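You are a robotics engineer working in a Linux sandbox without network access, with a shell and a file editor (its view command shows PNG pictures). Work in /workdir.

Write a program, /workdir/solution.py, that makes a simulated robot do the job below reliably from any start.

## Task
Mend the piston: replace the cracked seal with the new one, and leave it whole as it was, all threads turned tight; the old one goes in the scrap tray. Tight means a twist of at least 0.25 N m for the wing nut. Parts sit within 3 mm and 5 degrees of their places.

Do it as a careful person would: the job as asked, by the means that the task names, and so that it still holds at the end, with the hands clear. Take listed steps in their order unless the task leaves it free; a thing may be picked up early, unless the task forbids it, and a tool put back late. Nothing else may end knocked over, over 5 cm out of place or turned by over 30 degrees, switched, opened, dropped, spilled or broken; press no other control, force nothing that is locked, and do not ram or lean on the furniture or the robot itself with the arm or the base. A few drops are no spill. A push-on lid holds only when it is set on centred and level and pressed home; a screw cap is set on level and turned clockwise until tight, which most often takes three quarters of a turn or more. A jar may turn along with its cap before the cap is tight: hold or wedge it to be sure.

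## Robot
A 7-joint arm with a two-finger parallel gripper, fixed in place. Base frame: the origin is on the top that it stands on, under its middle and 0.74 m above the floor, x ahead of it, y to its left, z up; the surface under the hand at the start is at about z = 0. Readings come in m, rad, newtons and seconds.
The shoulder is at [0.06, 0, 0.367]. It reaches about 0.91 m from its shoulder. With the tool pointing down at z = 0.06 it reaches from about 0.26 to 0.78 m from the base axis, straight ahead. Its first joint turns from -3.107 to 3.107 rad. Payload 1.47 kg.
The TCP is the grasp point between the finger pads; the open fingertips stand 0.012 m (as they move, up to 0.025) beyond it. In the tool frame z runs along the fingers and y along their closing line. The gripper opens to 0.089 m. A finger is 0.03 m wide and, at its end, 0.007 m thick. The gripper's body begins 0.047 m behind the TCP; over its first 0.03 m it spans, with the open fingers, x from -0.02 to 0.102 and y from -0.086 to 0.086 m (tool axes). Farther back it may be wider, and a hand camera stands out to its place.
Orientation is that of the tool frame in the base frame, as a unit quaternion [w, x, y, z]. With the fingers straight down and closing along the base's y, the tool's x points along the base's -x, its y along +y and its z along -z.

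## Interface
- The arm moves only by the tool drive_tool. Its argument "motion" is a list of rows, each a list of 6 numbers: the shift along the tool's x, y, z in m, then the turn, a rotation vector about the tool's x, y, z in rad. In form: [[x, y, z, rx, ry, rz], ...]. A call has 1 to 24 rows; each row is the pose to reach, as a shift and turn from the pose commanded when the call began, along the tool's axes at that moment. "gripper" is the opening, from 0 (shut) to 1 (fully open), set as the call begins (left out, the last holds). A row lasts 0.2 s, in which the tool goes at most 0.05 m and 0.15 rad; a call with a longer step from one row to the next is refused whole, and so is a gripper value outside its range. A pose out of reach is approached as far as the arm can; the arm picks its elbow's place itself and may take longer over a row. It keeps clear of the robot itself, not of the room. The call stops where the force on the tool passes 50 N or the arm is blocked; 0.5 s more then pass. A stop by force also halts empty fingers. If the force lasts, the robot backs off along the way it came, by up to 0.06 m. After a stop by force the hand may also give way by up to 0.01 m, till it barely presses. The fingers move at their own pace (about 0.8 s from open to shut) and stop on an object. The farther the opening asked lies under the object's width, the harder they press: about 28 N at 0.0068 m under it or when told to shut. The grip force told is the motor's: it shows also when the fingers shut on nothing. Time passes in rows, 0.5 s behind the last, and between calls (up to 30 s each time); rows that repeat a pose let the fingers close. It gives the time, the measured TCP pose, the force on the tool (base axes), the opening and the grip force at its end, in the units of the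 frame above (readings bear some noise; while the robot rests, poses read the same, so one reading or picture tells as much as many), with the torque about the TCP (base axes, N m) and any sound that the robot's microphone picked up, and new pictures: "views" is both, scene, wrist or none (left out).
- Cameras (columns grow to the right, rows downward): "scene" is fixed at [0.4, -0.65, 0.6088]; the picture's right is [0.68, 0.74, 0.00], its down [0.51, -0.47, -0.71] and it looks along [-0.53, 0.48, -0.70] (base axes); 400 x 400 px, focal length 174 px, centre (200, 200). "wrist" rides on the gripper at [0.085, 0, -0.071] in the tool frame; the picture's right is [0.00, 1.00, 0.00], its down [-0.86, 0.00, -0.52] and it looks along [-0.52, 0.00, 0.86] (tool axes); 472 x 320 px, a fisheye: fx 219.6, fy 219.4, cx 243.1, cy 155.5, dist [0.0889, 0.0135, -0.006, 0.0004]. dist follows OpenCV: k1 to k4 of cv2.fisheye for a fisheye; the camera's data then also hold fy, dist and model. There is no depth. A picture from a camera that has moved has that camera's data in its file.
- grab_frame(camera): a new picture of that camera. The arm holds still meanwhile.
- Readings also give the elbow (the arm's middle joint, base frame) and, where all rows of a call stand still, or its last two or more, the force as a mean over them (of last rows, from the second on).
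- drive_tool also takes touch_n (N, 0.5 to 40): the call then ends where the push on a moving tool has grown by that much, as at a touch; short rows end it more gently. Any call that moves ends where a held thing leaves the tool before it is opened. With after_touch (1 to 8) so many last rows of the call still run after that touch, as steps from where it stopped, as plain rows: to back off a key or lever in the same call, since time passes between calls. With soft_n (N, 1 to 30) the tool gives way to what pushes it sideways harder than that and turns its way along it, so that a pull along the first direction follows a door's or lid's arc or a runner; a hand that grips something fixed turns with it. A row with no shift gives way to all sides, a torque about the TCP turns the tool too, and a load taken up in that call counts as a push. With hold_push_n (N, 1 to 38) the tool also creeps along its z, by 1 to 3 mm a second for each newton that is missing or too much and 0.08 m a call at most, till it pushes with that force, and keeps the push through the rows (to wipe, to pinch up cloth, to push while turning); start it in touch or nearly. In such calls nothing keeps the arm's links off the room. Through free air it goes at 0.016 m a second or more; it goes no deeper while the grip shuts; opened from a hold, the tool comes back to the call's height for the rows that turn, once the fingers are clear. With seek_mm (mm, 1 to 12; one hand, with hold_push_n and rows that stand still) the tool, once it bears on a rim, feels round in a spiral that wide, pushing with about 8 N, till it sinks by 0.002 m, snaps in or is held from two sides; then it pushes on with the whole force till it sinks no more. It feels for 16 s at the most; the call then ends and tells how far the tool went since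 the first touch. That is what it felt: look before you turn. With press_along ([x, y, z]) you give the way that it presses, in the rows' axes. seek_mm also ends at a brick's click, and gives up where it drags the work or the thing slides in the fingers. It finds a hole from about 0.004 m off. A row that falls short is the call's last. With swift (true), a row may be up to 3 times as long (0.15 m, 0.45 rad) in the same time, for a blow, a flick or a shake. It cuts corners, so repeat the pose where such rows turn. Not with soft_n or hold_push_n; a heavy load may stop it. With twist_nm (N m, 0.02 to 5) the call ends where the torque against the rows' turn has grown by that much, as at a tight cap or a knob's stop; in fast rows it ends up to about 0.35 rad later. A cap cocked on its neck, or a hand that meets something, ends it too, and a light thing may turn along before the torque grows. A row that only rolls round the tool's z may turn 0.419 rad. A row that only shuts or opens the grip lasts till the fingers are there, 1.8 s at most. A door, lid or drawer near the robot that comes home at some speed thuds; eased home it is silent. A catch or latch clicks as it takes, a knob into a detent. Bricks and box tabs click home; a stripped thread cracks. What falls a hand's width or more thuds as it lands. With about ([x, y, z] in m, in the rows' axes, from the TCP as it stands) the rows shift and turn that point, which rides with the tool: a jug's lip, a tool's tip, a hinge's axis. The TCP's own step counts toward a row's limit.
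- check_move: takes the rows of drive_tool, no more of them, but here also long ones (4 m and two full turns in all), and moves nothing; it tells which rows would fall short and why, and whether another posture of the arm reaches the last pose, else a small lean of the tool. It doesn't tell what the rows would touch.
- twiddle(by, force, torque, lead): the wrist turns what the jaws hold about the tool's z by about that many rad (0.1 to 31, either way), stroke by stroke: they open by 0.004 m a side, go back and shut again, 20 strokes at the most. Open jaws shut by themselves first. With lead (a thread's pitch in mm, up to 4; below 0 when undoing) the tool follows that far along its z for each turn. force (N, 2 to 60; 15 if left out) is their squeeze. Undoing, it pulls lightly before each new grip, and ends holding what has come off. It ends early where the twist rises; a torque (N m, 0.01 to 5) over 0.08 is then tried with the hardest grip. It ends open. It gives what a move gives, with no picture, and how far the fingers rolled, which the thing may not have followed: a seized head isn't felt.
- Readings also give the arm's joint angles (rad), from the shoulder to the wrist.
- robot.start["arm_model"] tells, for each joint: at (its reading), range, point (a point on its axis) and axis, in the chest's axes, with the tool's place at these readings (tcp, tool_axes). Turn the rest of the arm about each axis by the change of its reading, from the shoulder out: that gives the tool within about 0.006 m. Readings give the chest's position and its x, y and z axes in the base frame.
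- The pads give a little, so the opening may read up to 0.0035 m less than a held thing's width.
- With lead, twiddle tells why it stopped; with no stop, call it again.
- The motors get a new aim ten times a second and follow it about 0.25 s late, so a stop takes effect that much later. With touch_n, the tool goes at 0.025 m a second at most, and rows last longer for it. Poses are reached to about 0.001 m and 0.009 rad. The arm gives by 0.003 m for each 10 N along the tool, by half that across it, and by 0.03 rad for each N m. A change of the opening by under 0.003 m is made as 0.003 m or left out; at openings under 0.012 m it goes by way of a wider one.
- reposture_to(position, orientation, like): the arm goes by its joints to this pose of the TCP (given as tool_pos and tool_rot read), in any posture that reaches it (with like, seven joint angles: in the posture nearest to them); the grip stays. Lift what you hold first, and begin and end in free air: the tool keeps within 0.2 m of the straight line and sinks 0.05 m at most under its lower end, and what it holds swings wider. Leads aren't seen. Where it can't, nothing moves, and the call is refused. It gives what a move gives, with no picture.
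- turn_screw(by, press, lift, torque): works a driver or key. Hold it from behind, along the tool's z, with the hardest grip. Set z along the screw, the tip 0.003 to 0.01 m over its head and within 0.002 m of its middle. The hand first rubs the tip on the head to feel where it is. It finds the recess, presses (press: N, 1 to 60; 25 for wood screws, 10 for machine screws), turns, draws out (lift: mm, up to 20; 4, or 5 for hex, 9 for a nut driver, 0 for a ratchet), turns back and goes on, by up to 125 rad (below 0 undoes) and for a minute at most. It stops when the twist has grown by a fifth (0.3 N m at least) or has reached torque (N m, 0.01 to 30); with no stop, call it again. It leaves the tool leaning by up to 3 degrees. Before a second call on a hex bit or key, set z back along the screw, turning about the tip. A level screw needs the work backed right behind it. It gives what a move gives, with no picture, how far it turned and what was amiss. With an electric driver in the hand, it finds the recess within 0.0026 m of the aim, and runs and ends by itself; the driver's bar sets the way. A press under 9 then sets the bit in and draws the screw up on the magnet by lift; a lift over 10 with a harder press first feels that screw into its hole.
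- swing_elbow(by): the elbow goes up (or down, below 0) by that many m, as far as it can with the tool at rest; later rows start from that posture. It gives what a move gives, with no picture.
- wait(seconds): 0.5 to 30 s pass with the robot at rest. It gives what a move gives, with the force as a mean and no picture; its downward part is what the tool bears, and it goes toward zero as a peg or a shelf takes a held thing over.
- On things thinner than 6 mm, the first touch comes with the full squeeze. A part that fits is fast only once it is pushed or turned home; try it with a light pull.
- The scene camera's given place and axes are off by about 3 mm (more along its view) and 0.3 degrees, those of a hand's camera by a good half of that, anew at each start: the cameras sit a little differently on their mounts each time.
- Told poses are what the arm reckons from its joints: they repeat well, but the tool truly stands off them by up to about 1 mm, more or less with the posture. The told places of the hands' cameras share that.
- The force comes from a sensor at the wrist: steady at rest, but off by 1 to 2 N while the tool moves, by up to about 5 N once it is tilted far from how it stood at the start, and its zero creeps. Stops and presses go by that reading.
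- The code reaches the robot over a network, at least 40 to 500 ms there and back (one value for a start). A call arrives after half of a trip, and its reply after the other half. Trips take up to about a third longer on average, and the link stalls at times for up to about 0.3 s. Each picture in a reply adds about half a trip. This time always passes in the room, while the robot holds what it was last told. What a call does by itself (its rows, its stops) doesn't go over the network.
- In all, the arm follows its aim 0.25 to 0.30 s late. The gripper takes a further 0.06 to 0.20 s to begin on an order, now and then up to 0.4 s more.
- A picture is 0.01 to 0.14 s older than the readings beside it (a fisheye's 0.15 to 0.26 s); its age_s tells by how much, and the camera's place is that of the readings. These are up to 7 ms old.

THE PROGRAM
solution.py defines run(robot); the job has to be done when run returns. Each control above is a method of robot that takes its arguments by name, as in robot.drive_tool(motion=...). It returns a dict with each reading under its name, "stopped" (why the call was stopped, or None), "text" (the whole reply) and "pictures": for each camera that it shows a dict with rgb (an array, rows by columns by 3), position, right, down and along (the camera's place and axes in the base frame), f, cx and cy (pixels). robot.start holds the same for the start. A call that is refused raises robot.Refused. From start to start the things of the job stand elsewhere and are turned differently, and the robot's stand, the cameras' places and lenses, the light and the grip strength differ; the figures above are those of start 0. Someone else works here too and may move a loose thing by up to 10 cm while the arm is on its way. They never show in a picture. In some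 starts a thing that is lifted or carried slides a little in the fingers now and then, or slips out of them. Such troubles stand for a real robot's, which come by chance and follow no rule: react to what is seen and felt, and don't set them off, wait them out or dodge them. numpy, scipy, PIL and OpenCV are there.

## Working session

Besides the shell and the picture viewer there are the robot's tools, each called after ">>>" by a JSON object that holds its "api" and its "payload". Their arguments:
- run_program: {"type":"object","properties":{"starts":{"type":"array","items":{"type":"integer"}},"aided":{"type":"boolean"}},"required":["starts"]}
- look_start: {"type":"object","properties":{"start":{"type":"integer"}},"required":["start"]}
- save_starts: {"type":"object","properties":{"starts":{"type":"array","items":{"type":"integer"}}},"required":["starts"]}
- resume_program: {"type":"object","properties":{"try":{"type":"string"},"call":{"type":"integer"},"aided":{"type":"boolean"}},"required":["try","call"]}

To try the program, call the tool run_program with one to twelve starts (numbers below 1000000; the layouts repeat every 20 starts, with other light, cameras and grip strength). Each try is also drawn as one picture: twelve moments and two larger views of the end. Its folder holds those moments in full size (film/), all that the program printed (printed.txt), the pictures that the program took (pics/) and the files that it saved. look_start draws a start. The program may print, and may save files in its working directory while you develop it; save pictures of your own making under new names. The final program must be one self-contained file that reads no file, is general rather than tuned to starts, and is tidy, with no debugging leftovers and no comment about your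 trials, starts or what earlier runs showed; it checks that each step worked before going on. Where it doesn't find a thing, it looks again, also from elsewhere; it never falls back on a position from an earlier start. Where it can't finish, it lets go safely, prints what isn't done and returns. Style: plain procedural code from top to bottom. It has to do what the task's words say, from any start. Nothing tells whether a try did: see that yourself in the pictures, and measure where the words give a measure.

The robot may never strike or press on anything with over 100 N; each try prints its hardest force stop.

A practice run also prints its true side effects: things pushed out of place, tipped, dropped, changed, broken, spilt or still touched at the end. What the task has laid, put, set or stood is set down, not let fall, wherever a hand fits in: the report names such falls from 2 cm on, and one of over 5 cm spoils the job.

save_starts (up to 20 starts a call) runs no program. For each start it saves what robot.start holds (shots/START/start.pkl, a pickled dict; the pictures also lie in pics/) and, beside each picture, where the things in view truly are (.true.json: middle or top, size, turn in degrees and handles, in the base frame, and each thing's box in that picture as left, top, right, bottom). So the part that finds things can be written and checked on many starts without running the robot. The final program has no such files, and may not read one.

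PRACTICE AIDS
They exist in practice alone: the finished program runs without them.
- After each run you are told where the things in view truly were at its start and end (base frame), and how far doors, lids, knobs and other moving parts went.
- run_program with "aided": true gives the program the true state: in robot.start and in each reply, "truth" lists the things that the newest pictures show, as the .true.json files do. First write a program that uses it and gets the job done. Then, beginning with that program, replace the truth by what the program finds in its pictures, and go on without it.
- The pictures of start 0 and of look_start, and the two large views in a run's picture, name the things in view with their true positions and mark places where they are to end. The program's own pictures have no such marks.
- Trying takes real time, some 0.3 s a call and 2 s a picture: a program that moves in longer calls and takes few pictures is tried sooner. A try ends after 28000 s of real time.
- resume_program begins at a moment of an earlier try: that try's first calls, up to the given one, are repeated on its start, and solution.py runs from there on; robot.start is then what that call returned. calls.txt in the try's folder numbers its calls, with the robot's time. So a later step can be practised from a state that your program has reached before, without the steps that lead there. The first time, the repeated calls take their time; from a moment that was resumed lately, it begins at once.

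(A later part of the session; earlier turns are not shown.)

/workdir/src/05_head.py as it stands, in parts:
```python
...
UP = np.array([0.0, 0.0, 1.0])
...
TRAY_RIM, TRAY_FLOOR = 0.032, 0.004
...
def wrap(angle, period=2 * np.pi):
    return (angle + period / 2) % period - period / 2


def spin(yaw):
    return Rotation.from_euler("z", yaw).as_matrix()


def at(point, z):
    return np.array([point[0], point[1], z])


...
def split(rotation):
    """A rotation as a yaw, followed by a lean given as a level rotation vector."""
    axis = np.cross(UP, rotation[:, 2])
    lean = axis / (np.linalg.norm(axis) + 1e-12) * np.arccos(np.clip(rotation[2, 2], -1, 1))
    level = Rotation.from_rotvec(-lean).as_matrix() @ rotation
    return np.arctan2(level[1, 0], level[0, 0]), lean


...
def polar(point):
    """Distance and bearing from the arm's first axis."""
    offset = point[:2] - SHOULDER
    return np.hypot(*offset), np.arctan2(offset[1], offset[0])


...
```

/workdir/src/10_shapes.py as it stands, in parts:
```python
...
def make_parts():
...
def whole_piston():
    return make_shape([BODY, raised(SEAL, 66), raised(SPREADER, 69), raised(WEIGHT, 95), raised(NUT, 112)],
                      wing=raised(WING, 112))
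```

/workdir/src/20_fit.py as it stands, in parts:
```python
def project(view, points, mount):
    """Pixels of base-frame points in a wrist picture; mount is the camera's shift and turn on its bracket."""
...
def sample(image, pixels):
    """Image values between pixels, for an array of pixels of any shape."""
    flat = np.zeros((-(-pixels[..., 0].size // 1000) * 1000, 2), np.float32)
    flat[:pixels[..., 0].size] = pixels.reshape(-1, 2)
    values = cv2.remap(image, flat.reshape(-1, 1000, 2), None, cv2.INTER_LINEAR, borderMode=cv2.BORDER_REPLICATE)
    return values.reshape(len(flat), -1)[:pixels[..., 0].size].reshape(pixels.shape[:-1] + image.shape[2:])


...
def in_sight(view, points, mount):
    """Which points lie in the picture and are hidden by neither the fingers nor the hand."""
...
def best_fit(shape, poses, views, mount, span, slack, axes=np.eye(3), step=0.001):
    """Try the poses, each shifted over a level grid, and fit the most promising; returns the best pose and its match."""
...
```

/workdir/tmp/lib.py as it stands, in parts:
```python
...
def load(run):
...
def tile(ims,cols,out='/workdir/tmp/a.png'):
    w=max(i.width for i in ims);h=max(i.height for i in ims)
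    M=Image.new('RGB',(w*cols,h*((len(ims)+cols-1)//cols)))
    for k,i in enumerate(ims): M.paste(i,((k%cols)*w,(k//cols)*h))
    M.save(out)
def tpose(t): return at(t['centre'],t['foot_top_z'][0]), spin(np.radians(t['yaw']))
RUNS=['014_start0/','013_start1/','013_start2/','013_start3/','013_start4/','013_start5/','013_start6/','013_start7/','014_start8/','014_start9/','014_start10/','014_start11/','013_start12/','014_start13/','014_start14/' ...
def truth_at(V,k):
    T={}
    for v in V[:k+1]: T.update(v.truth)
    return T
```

View /workdir/tmp/a.png

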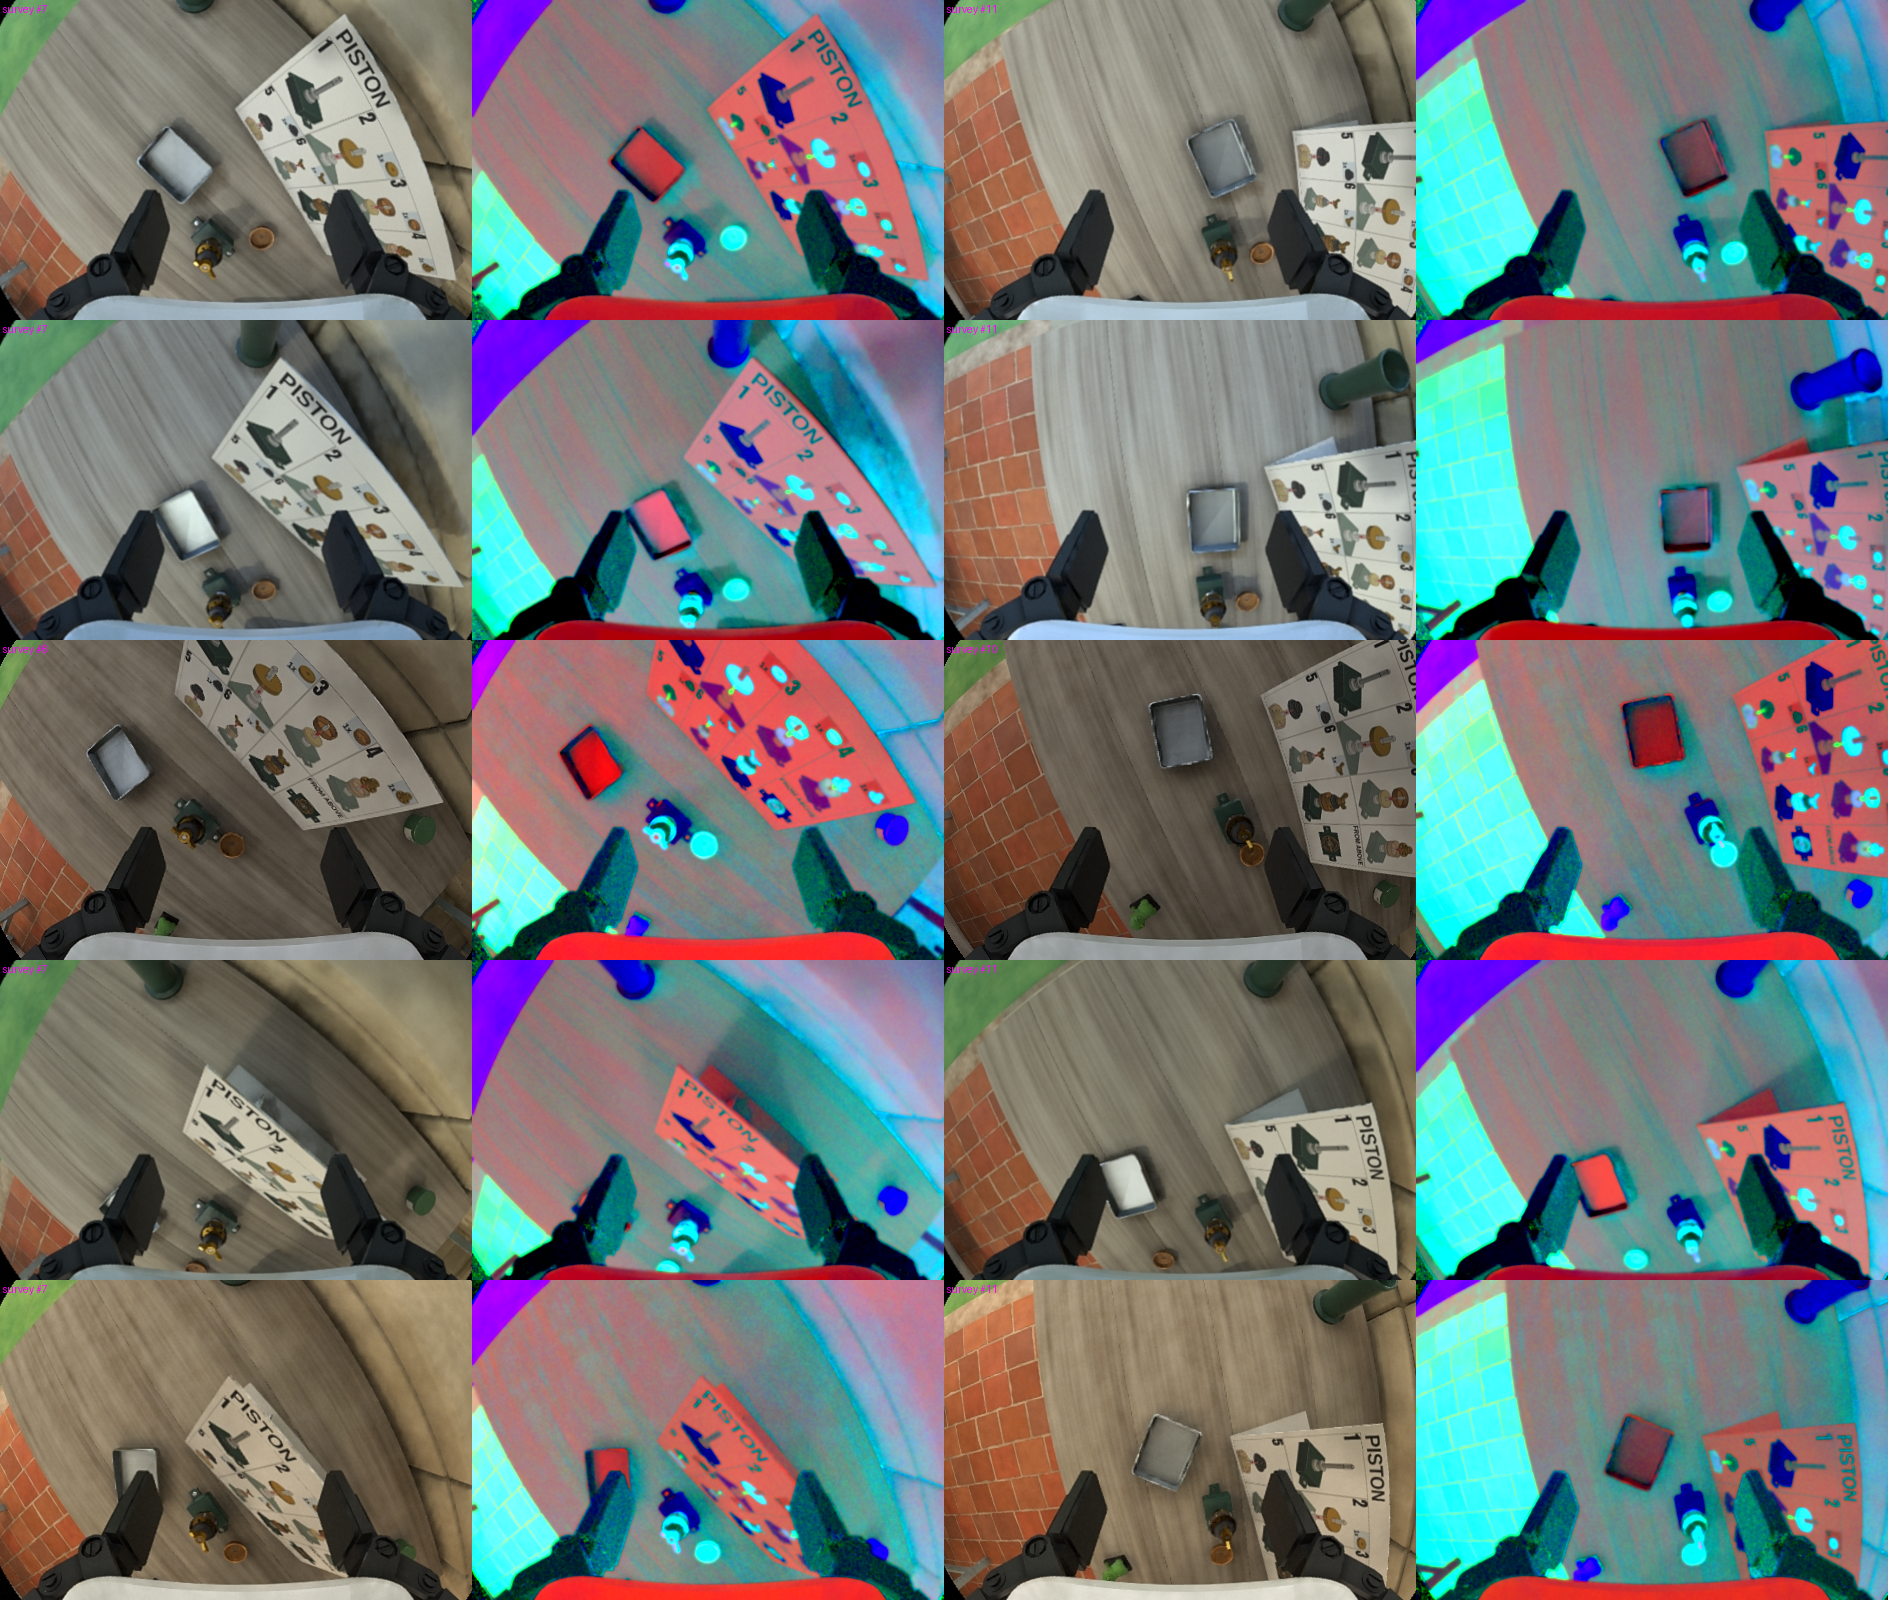

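```bash
cd /workdir && cat > tmp/s4.py <<'E'
exec(open('/workdir/tmp/lib.py').read())
names=set()
for run in RUNS:
    V,m,rod=load(run); T={}
    for v in V[::-1]: T.update(v.truth)
    d,b=polar(rod); d0,b0=polar(V[0].tool[0])
    s=f'{run[4:-1]:8} start d{d0:.2f} db{np.degrees(wrap(b0-b)):4.0f} z{V[0].tool[0][2]:.2f} | rod d{d:.2f} |'
    for k,t in T.items():
        if k in('wing nut','valve weight','spreader','cracked seal','piston body'): continue
        dd,bb=polar(np.array(t['centre'])); s+=f' {k[:7]} d{dd:.2f} db{np.degrees(wrap(bb-b)):.0f}'; names.add((k,tuple(t['size'])))
    print(s)
print(sorted(names))
E
python tmp/s4.py
```

```text
start0   start d0.38 db -38 z0.37 | rod d0.36 | seal d0.36 db-18 scrap t d0.55 db4 leaflet d0.56 db-30 frog d0.21 db57 pump ba d0.93 db-5
start1   start d0.40 db  55 z0.32 | rod d0.48 | seal d0.35 db9 scrap t d0.56 db18 leaflet d0.70 db-22 frog d0.36 db39
start2   start d0.48 db  11 z0.41 | rod d0.43 | seal d0.41 db21 scrap t d0.58 db-4 leaflet d0.70 db-21 frog d0.24 db43 pump ba d1.00 db-3
start3   start d0.37 db -10 z0.35 | rod d0.40 | seal d0.30 db37 scrap t d0.61 db-0 leaflet d0.36 db-39 frog d0.47 db40
start4   start d0.47 db  -5 z0.35 | rod d0.35 | seal d0.30 db-23 scrap t d0.52 db6 leaflet d0.58 db-24 frog d0.19 db60 pump ba d0.92 db-3
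start5   start d0.34 db   1 z0.39 | rod d0.27 | seal d0.28 db-21 scrap t d0.46 db5 leaflet d0.54 db-27 frog d0.23 db74 pump ba d0.83 db-13
start6   start d0.49 db  -1 z0.38 | rod d0.41 | seal d0.39 db19 scrap t d0.54 db23 leaflet d0.57 db-17 frog d0.25 db49
start7   start d0.39 db   7 z0.42 | rod d0.50 | seal d0.44 db-8 leaflet d0.69 db-17 scrap t d0.68 db13 frog d0.29 db33
start8   start d0.49 db -16 z0.34 | rod d0.39 | seal d0.31 db-17 scrap t d0.49 db22 leaflet d0.65 db-16 frog d0.19 db50 tallow  d0.61 db-62
start9   start d0.48 db  10 z0.39 | rod d0.39 | seal d0.46 db21 leaflet d0.64 db-21 scrap t d0.61 db21 frog d0.19 db50
start10  start d0.45 db -40 z0.34 | rod d0.42 | seal d0.31 db-7 leaflet d0.62 db-24 scrap t d0.65 db15 frog d0.19 db40 tallow  d0.66 db-56 pump ba d1.00 db2
start11  start d0.37 db   3 z0.42 | rod d0.48 | seal d0.37 db7 leaflet d0.65 db-21 scrap t d0.70 db9 frog d0.36 db39 tallow  d0.50 db-68
start12  start d0.50 db -26 z0.39 | rod d0.31 | seal d0.19 db32 leaflet d0.46 db-23 scrap t d0.42 db31 frog d0.14 db73
start13  start d0.37 db  14 z0.37 | rod d0.47 | seal d0.51 db15 scrap t d0.70 db1 frog d0.29 db38 leaflet d0.76 db-20 pump ba d1.04 db-5
start14  start d0.51 db  -8 z0.37 | rod d0.39 | seal d0.27 db-8 leaflet d0.46 db-22 scrap t d0.52 db16 frog d0.27 db52
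start15  start d0.37 db  -4 z0.37 | rod d0.29 | seal d0.34 db25 leaflet d0.46 db-24 scrap t d0.48 db14 frog d0.20 db74 pump ba d0.86 db-7
start16  start d0.48 db -17 z0.39 | rod d0.45 | seal d0.48 db15 leaflet d0.56 db-21 scrap t d0.63 db16 frog d0.30 db42
start17  start d0.47 db -20 z0.34 | rod d0.52 | seal d0.42 db7 leaflet d0.72 db-14 scrap t d0.74 db12 frog d0.34 db34 pump ba d1.08 db-6
start18  start d0.35 db  14 z0.37 | rod d0.42 | seal d0.35 db-12 scrap t d0.57 db13 leaflet d0.58 db-26 frog d0.19 db40
start19  start d0.47 db -33 z0.32 | rod d0.36 | seal d0.43 db22 scrap t d0.61 db4 frog d0.21 db57 leaflet d0.70 db-19 pump ba d0.93 db-5 tallow  d0.56 db-70
[('frog', (0.048, 0.062, 0.075)), ('leaflet', (0.42, 0.193, 0.265)), ('pump barrel', (0.092, 0.092, 0.186)), ('scrap tray', (0.14, 0.11, 0.032)), ('seal', (0.058, 0.058, 0.017)), ('tallow tin', (0.074, 0.074, 0.046))]
```

```bash
cd /workdir && cat > tmp/s5.py <<'E'
exec(open('/workdir/tmp/lib.py').read())
ims=[]
for s in (0,3,10,12,14,19):
    f=sorted(glob.glob(f'/workdir/shots/{s}/pics/*scene.png'))[0]
    ims.append(Image.open(f).convert('RGB').resize((560,560)))
tile(ims,3)
E
python tmp/s5.py
```

```text
(no output)
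```

View /workdir/tmp/a.png

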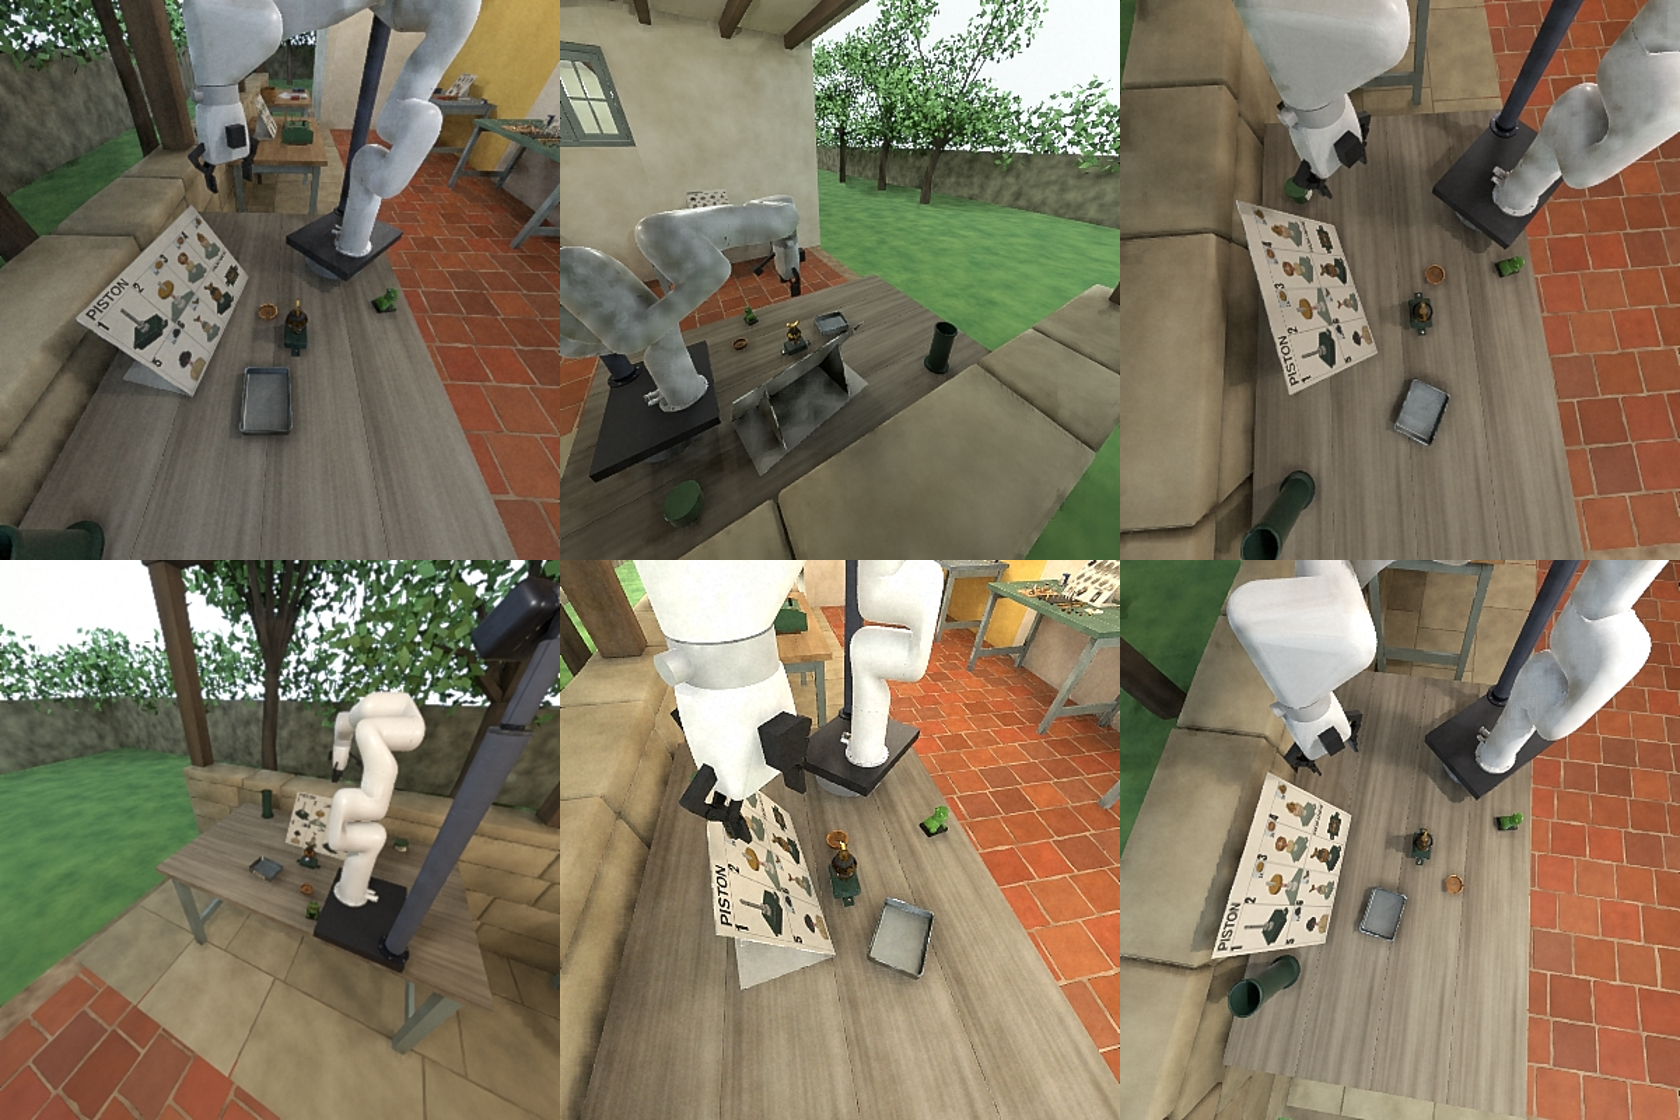

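```bash
cd /workdir && cat > src/30_find.py <<'E'
# ---------------------------------------------------------------- finding things from above

def level_grid(middle, half, step):
    ticks = np.arange(-half, half + step / 2, step)
    return at(middle, 0.0) + np.stack([*np.meshgrid(ticks, ticks), np.zeros((len(ticks),) * 2)], axis=-1)


def tints(view, mount):
    """Each pixel's brightness, redness and yellowness, as log ratios to those of the table."""
    logs = np.log(view.smooth + 6.0)
    image = np.stack([logs.mean(axis=-1), logs[..., 0] - logs[..., 1], logs[..., 1] - logs[..., 2]], axis=-1)
    points = level_grid(view.place, 0.2, 0.01)
    values = sample(image, project(view, points, mount))[in_sight(view, points, mount)]
    table = np.median(values, axis=0)
    for _ in range(4):
        nearest = np.argsort(np.linalg.norm((values - table) / [0.3, 0.04, 0.06], axis=1))
        table = np.median(values[nearest[:len(values) // 2]], axis=0)
    return image - table


def likeness(image, tint):
    """How well each pixel agrees with a tint, which is given as its usual values and their spread."""
    return np.exp(-0.5 * (((image - tint[0]) / tint[1]) ** 2).sum(axis=-1))


def bareness(image):
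    """How much each pixel looks like bare table, lit or shaded: neither coloured, nor pale as paper, nor black."""
    bright, red, yellow = np.moveaxis(cv2.GaussianBlur(image, (0, 0), 0.8), -1, 0)
    odd = np.max([np.abs(red) / 0.09, np.abs(yellow) / 0.14, (bright - 3 * red - 3 * yellow) / 0.42, -bright / 0.9], axis=0)
    return np.clip(2.5 - 2 * odd, 0.0, 1.0)


def from_above(views, images, points, mount):
    """What each view's image shows at the points, and which views see them."""
    seen = np.array([in_sight(view, points, mount) for view in views])
    return np.array([sample(np.float32(image), project(view, points, mount)) for view, image in zip(views, images)]), seen


def layer(views, images, points, mount):
    """The images' mean at the points; it shrinks where few views see them."""
    values, seen = from_above(views, images, points, mount)
    return np.float32((values * seen).sum(axis=0) / (seen.sum(axis=0) + 0.5))


def ring_mean(image, inner, outer):
    """The mean of a map between two distances from each cell."""
    distance = np.linalg.norm(level_grid(np.zeros(2), np.ceil(outer / GRAIN) * GRAIN, GRAIN), axis=-1)
    kernel = np.float32((distance >= inner) & (distance <= outer))
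    return cv2.filter2D(image, -1, kernel / kernel.sum(), borderType=cv2.BORDER_CONSTANT)


def peaks(grid, scores, count, apart=0.025):
    """The places of a map's best few local maxima, with their scores."""
    scores, found = scores.copy(), []
    for _ in range(count):
        best = np.unravel_index(scores.argmax(), scores.shape)
        found.append((grid[best], scores[best]))
        scores[np.linalg.norm(grid - grid[best], axis=-1) < apart] = -np.inf
    return found


def piston_spots(views, mount, middle):
    """Likely places of the piston: brass at the nut's height over a green block, with bare table around."""
    grid, images = level_grid(middle, 0.45, GRAIN), [tints(view, mount) for view in views]
    brass = layer(views, [likeness(image, BRASS) for image in images], grid + 0.122 * UP, mount)
    green = layer(views, [likeness(image, GREEN) for image in images], grid + 0.028 * UP, mount)
    bare = layer(views, [bareness(image) for image in images], grid, mount)
    return peaks(grid, ring_mean(brass, 0, 0.011) * ring_mean(green, 0.02, 0.04) * ring_mean(bare, 0.06, 0.09), 4)


def part_spots(part, views, mount, middle, z=0.0):
    """Likely places of a loose part: a patch of its tint and size that stands out from what is around it."""
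    grid, images = level_grid(middle, 0.45, GRAIN), [tints(view, mount) for view in views]
    alike = layer(views, [likeness(image, part.tint) for image in images], grid + (z + 0.008) * UP, mount)
    return peaks(grid + z * UP, ring_mean(alike, 0, part.radius) - ring_mean(alike, part.radius + 0.008, part.radius + 0.016), 6)
E
cat > tmp/s6.py <<'E'
exec(open('/workdir/tmp/lib.py').read())
import time
GRAIN=0.0025
BRASS=((-0.4,0.18,0.58),(0.6,0.09,0.22)); GREEN=((-0.9,-0.25,-0.05),(0.5,0.1,0.1))
exec(open('/workdir/src/30_find.py').read())
np.set_printoptions(precision=2,suppress=True,linewidth=200)
for run in RUNS:
    V,m,rod=load(run); S=[v for v in V if v.tag=='survey']
    # green stats
    T=S[2].truth; yaw=np.radians(T['wing nut']['yaw']); pts=rod+np.array([[x,y,.028] for x in(-.038,.038) for y in (-.026,.026)])@spin(yaw).T
    g=np.vstack([sample(tints(v,m),project(v,pts,m))[in_sight(v,pts,m)] for v in S]); g=g[g[:,1]<-.05]
    t=time.time(); P=piston_spots(S,np.zeros(6),S[2].place)
    print(run[4:-1].ljust(8),np.median(g,0),[(round(np.linalg.norm(p-rod)*1000),round(float(s),3)) for p,s in P],round(time.time()-t,1))
E
python tmp/s6.py
```

```text
start0   [-0.74 -0.22 -0.01] [(3, 0.079), (27, 0.036), (44, 0.021), (28, 0.012)] 1.0
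start1   [-0.73 -0.23  0.02] [(0, 0.079), (25, 0.027), (244, 0.023), (215, 0.014)] 1.2
start2   [-0.66 -0.22 -0.02] [(1, 0.097), (25, 0.031), (282, 0.018), (25, 0.018)] 1.1
start3   [-0.68 -0.24  0.01] [(1, 0.097), (26, 0.03), (24, 0.019), (40, 0.011)] 1.1
start4   [-0.69 -0.19 -0.01] [(2, 0.06), (27, 0.026), (43, 0.02), (23, 0.015)] 0.8
start5   [-0.86 -0.19  0.02] [(2, 0.057), (43, 0.028), (37, 0.014), (59, 0.008)] 0.8
start6   [-0.8  -0.17  0.  ] [(1, 0.064), (25, 0.026), (42, 0.01), (42, 0.009)] 1.0
start7   [-0.66 -0.26  0.01] [(1, 0.06), (26, 0.021), (194, 0.017), (160, 0.014)] 1.1
start8   [-0.64 -0.21 -0.02] [(2, 0.091), (27, 0.034), (23, 0.02), (40, 0.019)] 1.1
start9   [-0.54 -0.2  -0.04] [(7, 0.07), (32, 0.026), (18, 0.024), (33, 0.017)] 0.9
start10  [-0.73 -0.21 -0.01] [(4, 0.088), (29, 0.028), (21, 0.021), (37, 0.015)] 1.1
start11  [-0.61 -0.19 -0.  ] [(1, 0.09), (26, 0.027), (25, 0.02), (209, 0.015)] 1.1
start12  [-0.55 -0.17 -0.01] [(3, 0.069), (22, 0.027), (40, 0.025), (45, 0.017)] 1.1
start13  [-0.65 -0.23 -0.02] [(1, 0.097), (24, 0.039), (26, 0.016), (275, 0.014)] 1.1
start14  [-0.74 -0.25  0.01] [(4, 0.075), (26, 0.028), (26, 0.013), (40, 0.012)] 1.0
start15  [-0.74 -0.21 -0.01] [(12, 0.048), (14, 0.02), (48, 0.017), (45, 0.011)] 1.0
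start16  [-0.85 -0.18  0.01] [(1, 0.073), (25, 0.025), (25, 0.009), (249, 0.007)] 0.8
start17  [-0.65 -0.22 -0.02] [(1, 0.072), (26, 0.021), (24, 0.018), (189, 0.018)] 0.8
start18  [-0.63 -0.18 -0.  ] [(6, 0.071), (19, 0.025), (31, 0.015), (36, 0.01)] 0.8
start19  [-0.68 -0.2  -0.03] [(5, 0.06), (33, 0.035), (20, 0.016), (45, 0.014)] 0.9
```

```bash
cd /workdir && cat >> src/10_shapes.py <<'E'


def tray_rim():
    sides = [(np.array([x, y]), np.array([-y, x])) for x, y in ((1, 0), (0, 1), (-1, 0), (0, -1))]
    steps = np.linspace(-0.85, 0.85, 40)
    return SimpleNamespace(points=np.array([at((out + t * along) * TRAY_HALF, TRAY_RIM) for out, along in sides for t in steps]),
                           tangents=np.array([at(along, 0.0) for _, along in sides for _ in steps]),
                           walls=[], body=np.zeros((640, 160), bool), wings=None)
E
sed -i 's/^def tray_rim/def tray_rim/' src/10_shapes.py
cat > tmp/s7.py <<'E'
exec(open('/workdir/tmp/lib.py').read())
import time
TRAY_HALF=np.array([.069,.054])
GRAIN=0.0025
BRASS=((-0.4,0.18,0.58),(0.6,0.09,0.22)); GREEN=((-0.7,-0.21,0.0),(0.5,0.09,0.1))
STEEL=((0.2,-0.11,-0.13),(0.6,0.05,0.06))
exec(open('/workdir/src/30_find.py').read())
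np.set_printoptions(precision=2,suppress=True,linewidth=200)
Z=np.zeros(6)
for run in RUNS:
    V,m,rod=load(run); S=[v for v in V if v.tag=='survey']
    T=truth_at(V,V.index(S[-1])); yaw=np.radians(T['wing nut']['yaw'])
    t=time.time(); P=piston_spots(S,Z,S[2].place)
    out=[]
    for p,s in (P[0],max(P,key=lambda q:np.linalg.norm(q[0]-rod))):
        pose,match=best_fit(whole_piston(),[(p,spin(a)) for a in np.arange(0,np.pi,.26)],S,Z,.012,[.004,.004,0,0,0,.15],step=.002)
        out.append((round(np.linalg.norm(pose[0]-rod)*1000,1),round(np.degrees(wrap(split(pose[1])[0]-yaw,np.pi))),round(match,2)))
    t1=time.time()-t; t=time.time()
    tray=SimpleNamespace(tint=STEEL,radius=.06)
    grid, images = level_grid(rod, 0.45, GRAIN), [tints(view, m) for view in S]
    alike = layer(S, [likeness(image, STEEL) for image in images], grid + 0.016 * UP, m)
    bare = layer(S, [bareness(image) for image in images], grid, m)
    P=peaks(grid,ring_mean(alike,0,.05)*ring_mean(bare,.09,.11),3,apart=.08)
    o2=[]
    for p,s in P:
        pose,match=best_fit(tray_rim(),[(p,spin(a)) for a in np.arange(0,np.pi,.1)],S,m,.021,[.004,.004,0,0,0,.1],step=.003)
        tp=tpose(T['scrap tray'])
        o2.append((round(np.linalg.norm(p-tp[0])*1000),round(float(s),2),round(np.linalg.norm(pose[0]-tp[0])*1000,1),round(np.degrees(wrap(split(pose[1])[0]-split(tp[1])[0],np.pi))),round(match,2)))
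    print(run[4:-1].ljust(8),str(out).replace('np.float64',''),round(t1,1),str(o2).replace('np.float64',''),round(time.time()-t,1),flush=True)
E
python tmp/s7.py
```

```text
Traceback (most recent call last):
  File "/workdir/tmp/s7.py", line 12, in <module>
    T=truth_at(V,V.index(S[-1])); yaw=np.radians(T['wing nut']['yaw'])
                 ~~~~~~~^^^^^^^
ValueError: The truth value of an array with more than one element is ambiguous. Use a.any() or a.all()
```

```bash
cd /workdir && sed -i 's/truth_at(V,V.index(S\[-1\]))/truth_at(V,6)/' tmp/s7.py && python tmp/s7.py
```

```text
start0   [((2.0), 0, 0.37), ((242.3), 45, 0.19)] 4.1 [(6, 0.56, (2.7), 0, 0.73), (77, 0.17, (59.1), -1, 0.22), (84, 0.14, (66.2), 1, 0.25)] 2.4
start1   [((1.8), 0, 0.35), ((238.2), -19, 0.2)] 4.7 [(13, 0.55, (2.7), 0, 0.64), (68, 0.23, (50.3), -1, 0.21), (70, 0.11, (46.1), -4, 0.22)] 2.4
start2   [((1.1), 0, 0.39), ((272.1), 55, 0.17)] 4.1 [(11, 0.46, (2.2), 0, 0.73), (72, 0.16, (47.1), 0, 0.27), (81, 0.11, (67.5), -45, 0.15)] 2.1
start3   [((1.8), -1, 0.27), ((47.6), -22, 0.09)] 3.8 [(7, 0.6, (3.9), 0, 0.56), (75, 0.19, (55.8), 1, 0.2), (86, 0.16, (63.1), -3, 0.16)] 2.4
start4   [((3.4), 0, 0.38), ((224.5), 0, 0.21)] 4.2 [(9, 0.52, (2.8), 0, 0.74), (80, 0.17, (51.8), 0, 0.26), (82, 0.12, (62.5), 1, 0.26)] 2.3
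start5   [((2.0), 0, 0.33), ((382.8), -28, 0.12)] 4.2 [(26, 0.16, (3.6), 0, 0.63), (56, 0.07, (28.7), 89, 0.28), (270, 0.06, (255.3), -65, 0.15)] 2.3
start6   [((1.2), 0, 0.4), ((51.9), -45, 0.14)] 3.6 [(5, 0.45, (3.0), 0, 0.69), (77, 0.15, (56.5), -1, 0.26), (83, 0.12, (61.3), 1, 0.23)] 2.1
start7   [((3.5), 0, 0.34), ((189.7), -71, 0.18)] 4.4 [(12, 0.45, (3.2), 0, 0.64), (68, 0.17, (49.6), 0, 0.23), (270, 0.12, (283.8), -41, 0.21)] 2.3
start8   [((2.8), -1, 0.37), ((52.8), -65, 0.14)] 4.1 [(3, 0.54, (3.1), 0, 0.68), (81, 0.2, (57.9), 0, 0.24), (81, 0.13, (62.9), 0, 0.21)] 2.2
start9   [((0.8), 0, 0.31), ((45.8), -62, 0.13)] 4.0 [(10, 0.63, (3.0), 1, 0.69), (72, 0.19, (48.7), 0, 0.29), (90, 0.14, (123.8), 90, 0.19)] 2.1
start10  [((4.0), -1, 0.35), ((23.8), 45, 0.15)] 3.6 [(15, 0.52, (3.4), -1, 0.74), (66, 0.2, (42.1), -1, 0.29), (95, 0.14, (119.0), 89, 0.24)] 2.2
start11  [((1.2), 0, 0.31), ((202.5), -48, 0.16)] 4.6 [(8, 0.56, (4.2), -1, 0.69), (74, 0.18, (53.5), -1, 0.29), (86, 0.14, (108.9), 77, 0.16)] 2.7
start12  [((1.1), 0, 0.37), ((45.5), -16, 0.14)] 4.2 [(16, 0.27, (2.2), 1, 0.57), (422, 0.17, (406.7), -69, 0.15), (67, 0.13, (41.6), -1, 0.19)] 2.0
start13  [((0.7), 0, 0.32), ((277.0), 57, 0.18)] 3.8 [(11, 0.52, (2.6), 0, 0.66), (71, 0.19, (39.8), 0, 0.32), (91, 0.13, (122.2), -90, 0.2)] 2.3
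start14  [((4.6), -1, 0.33), ((50.5), -2, 0.12)] 4.1 [(4, 0.64, (2.5), -1, 0.64), (76, 0.22, (55.7), -1, 0.24), (84, 0.17, (61.3), -1, 0.22)] 2.2
start15  [((2.5), -1, 0.33), ((56.4), 22, 0.14)] 4.3 [(10, 0.5, (1.5), -1, 0.71), (70, 0.2, (39.9), -1, 0.29), (80, 0.09, (58.4), -81, 0.09)] 2.7
start16  [((1.1), -1, 0.36), ((250.8), 28, 0.13)] 4.3 [(6, 0.53, (2.5), 0, 0.76), (77, 0.15, (56.4), 0, 0.27), (85, 0.11, (108.6), 62, 0.1)] 2.3
start17  [((0.6), 0, 0.35), ((181.4), -40, 0.17)] 4.4 [(33, 0.13, (10.7), 0, 0.39), (107, 0.1, (120.1), 66, 0.13), (194, 0.09, (212.8), 39, 0.23)] 2.2
start18  [((2.5), 0, 0.38), ((23.3), -3, 0.15)] 3.9 [(8, 0.58, (3.1), 0, 0.63), (82, 0.16, (52.3), 0, 0.28), (245, 0.15, (240.0), -84, 0.26)] 2.3
start19  [((3.1), 1, 0.29), ((301.4), 43, 0.16)] 4.2 [(13, 0.52, (3.1), 0, 0.64), (71, 0.17, (46.3), 0, 0.29), (92, 0.14, (122.1), 89, 0.17)] 2.3
```

```bash
cd /workdir && cat >> src/30_find.py <<'E'


def spot_tray(views, mount, middle):
    """The tray's pose and match, from the four straight edges of its rim."""
    grid, rim = level_grid(middle, 0.45, GRAIN), tray_rim()
    colours, seen = from_above(views, [view.smooth for view in views], grid + TRAY_RIM * UP, mount)
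    dy, dx = np.gradient(colours, axis=(1, 2))
    edges = ((dx + 1j * dy) ** 2).mean(axis=-1)
    edges = (edges / (np.abs(edges) + 6.0 ** 2) * seen).sum(axis=0) / (seen.sum(axis=0) + 0.5)
    guesses = []
    for yaw in np.arange(0, np.pi, 0.06):
        kernel = np.zeros((81, 81), np.float32)
        column, row = np.round(rim.points @ spin(yaw).T / GRAIN + 40).astype(int).T[:2]
        np.add.at(kernel, (row, column), np.where(rim.tangents[:, 1] != 0, 1.0, -1.0))
        scores = cv2.filter2D(np.float32((edges * np.exp(-2j * yaw)).real), -1, kernel, borderType=cv2.BORDER_CONSTANT)
        guesses.append((scores.max(), (grid[np.unravel_index(scores.argmax(), scores.shape)], spin(yaw))))
    guesses.sort(key=lambda guess: -guess[0])
    return best_fit(rim, [pose for _, pose in guesses[:6]], views, mount, 0.002, [0.004, 0.004, 0, 0, 0, 0.1], step=0.002)
E
cat > tmp/s8.py <<'E'
exec(open('/workdir/tmp/lib.py').read())
import time
TRAY_HALF=np.array([.069,.054])
GRAIN=0.0025
exec(open('/workdir/src/30_find.py').read())
np.set_printoptions(precision=2,suppress=True,linewidth=200)
Z=np.zeros(6)
P=make_parts()
P.nut.tint=((-0.35,.17,.52),(.6,.08,.2)); P.nut.radius=.012
P.weight.tint=((-.65,-.045,-.11),(.35,.06,.08)); P.weight.radius=.019
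P.spreader.tint=((-.55,.22,.88),(.7,.1,.25)); P.spreader.radius=.022
P.old_seal.tint=((-1.13,.05,.02),(.3,.08,.1)); P.old_seal.radius=.027
P.new_seal.tint=((-.42,.29,.33),(.45,.07,.13)); P.new_seal.radius=.027
for run in RUNS:
    V,m,rod=load(run)
    for tag in ('survey','resurvey'):
        idx=[k for k,v in enumerate(V) if v.tag==tag]
        if not idx: continue
        S=[V[k] for k in idx]; T=truth_at(V,idx[-1])
        t=time.time(); pose,match=spot_tray(S,m,rod); tp=tpose(T['scrap tray'])
        s=f'{run[4:-1]:8}{tag[:3]} tray {np.linalg.norm(pose[0]-tp[0])*1000:.1f} {np.degrees(wrap(split(pose[1])[0]-split(tp[1])[0],np.pi)):.0f} {match:.2f} t{time.time()-t:.1f}'
        for p in ([P.new_seal] if tag=='survey' else vars(P).values()):
            tp=tpose(T[p.name]); C=part_spots(p,S,m,rod)
            e=[np.linalg.norm((c-tp[0])[:2]) for c,_ in C]; k=int(np.argmin(e)); wrong=max(sc for (c,sc),d in zip(C,e) if d>.02)
            s+=f' | {p.name[:4]} #{k} {e[k]*1000:.0f} {C[k][1]:.2f}/{wrong:.2f}'
        print(s,flush=True)
E
python tmp/s8.py
```

```text
start0  sur tray 2.7 0 0.73 t0.8 | seal #0 2 0.65/0.15
start0  res tray 2.8 0 0.71 t0.5 | wing #0 5 0.32/0.29 | valv #0 2 0.52/0.25 | spre #0 3 0.45/0.35 | crac #0 2 0.52/0.12 | seal #0 4 0.59/0.16
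start1  sur tray 2.7 -0 0.64 t0.7 | seal #0 4 0.63/0.15
start2  sur tray 2.1 0 0.72 t0.6 | seal #0 2 0.58/0.13
start3  sur tray 3.9 0 0.57 t0.7 | seal #0 6 0.63/0.14
start4  sur tray 2.8 0 0.74 t0.6 | seal #0 2 0.56/0.16
start5  sur tray 3.6 -0 0.63 t0.6 | seal #0 5 0.61/0.17
start6  sur tray 3.0 0 0.69 t0.6 | seal #0 2 0.41/0.11
start7  sur tray 3.2 0 0.64 t0.6 | seal #0 2 0.35/0.10
start8  sur tray 3.1 -0 0.69 t0.6 | seal #0 3 0.57/0.14
start8  res tray 3.0 -1 0.62 t0.5 | wing #0 1 0.27/0.23 | valv #0 2 0.43/0.33 | spre #0 2 0.47/0.32 | crac #0 1 0.39/0.22 | seal #0 3 0.57/0.15
start9  sur tray 3.0 1 0.69 t0.6 | seal #0 1 0.40/0.09
start9  res tray 3.4 0 0.77 t0.5 | wing #0 2 0.29/0.25 | valv #0 3 0.50/0.22 | spre #0 1 0.36/0.32 | crac #0 3 0.44/0.35 | seal #0 2 0.34/0.09
start10 sur tray 3.4 -1 0.74 t0.6 | seal #0 3 0.55/0.14
start10 res tray 3.5 -0 0.82 t0.5 | wing #1 1 0.30/0.30 | valv #0 3 0.49/0.18 | spre #0 2 0.42/0.36 | crac #0 2 0.49/0.20 | seal #0 3 0.53/0.13
start11 sur tray 4.3 -1 0.69 t0.7 | seal #0 4 0.66/0.15
start11 res tray 5.0 -1 0.67 t0.5 | wing #0 1 0.43/0.22 | valv #0 1 0.46/0.30 | spre #0 3 0.39/0.36 | crac #0 3 0.53/0.14 | seal #0 4 0.62/0.15
start12 sur tray 2.2 1 0.57 t0.6 | seal #0 1 0.57/0.14
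start13 sur tray 2.6 -0 0.66 t0.7 | seal #0 1 0.58/0.14
start13 res tray 2.8 0 0.67 t0.5 | wing #0 0 0.35/0.31 | valv #0 3 0.45/0.24 | spre #0 4 0.42/0.33 | crac #2 209 0.09/0.11 | seal #0 2 0.52/0.22
start14 sur tray 2.5 -1 0.63 t0.7 | seal #0 2 0.43/0.19
start14 res tray 2.8 -0 0.65 t0.5 | wing #0 4 0.30/0.28 | valv #0 2 0.42/0.22 | spre #0 2 0.32/0.31 | crac #0 9 0.41/0.15 | seal #0 2 0.42/0.14
start15 sur tray 1.5 -1 0.71 t0.6 | seal #0 4 0.39/0.15
start15 res tray 2.1 -0 0.71 t0.5 | wing #1 2 0.40/0.46 | valv #0 1 0.37/0.24 | spre #1 1 0.31/0.35 | crac #0 5 0.38/0.31 | seal #0 5 0.36/0.09
start16 sur tray 2.5 -0 0.75 t0.7 | seal #0 3 0.56/0.13
start16 res tray 3.2 -0 0.68 t0.5 | wing #0 1 0.33/0.22 | valv #0 4 0.38/0.18 | spre #0 1 0.51/0.40 | crac #0 2 0.45/0.24 | seal #0 3 0.52/0.11
start17 sur tray 3.2 0 0.62 t0.6 | seal #0 2 0.64/0.15
start17 res tray 3.4 0 0.67 t0.5 | wing #0 3 0.31/0.21 | valv #0 4 0.45/0.28 | spre #0 2 0.39/0.26 | crac #0 5 0.38/0.13 | seal #0 2 0.60/0.13
start18 sur tray 3.1 0 0.63 t0.7 | seal #0 1 0.49/0.14
start18 res tray 3.5 1 0.67 t0.4 | wing #1 3 0.23/0.30 | valv #0 1 0.40/0.19 | spre #0 1 0.43/0.33 | crac #0 1 0.48/0.31 | seal #0 1 0.45/0.13
start19 sur tray 3.1 -0 0.64 t0.6 | seal #0 0 0.57/0.12
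start19 res tray 3.3 -0 0.70 t0.4 | wing #0 1 0.30/0.21 | valv #0 2 0.50/0.25 | spre #0 1 0.36/0.29 | crac #0 3 0.48/0.17 | seal #0 0 0.50/0.13
```

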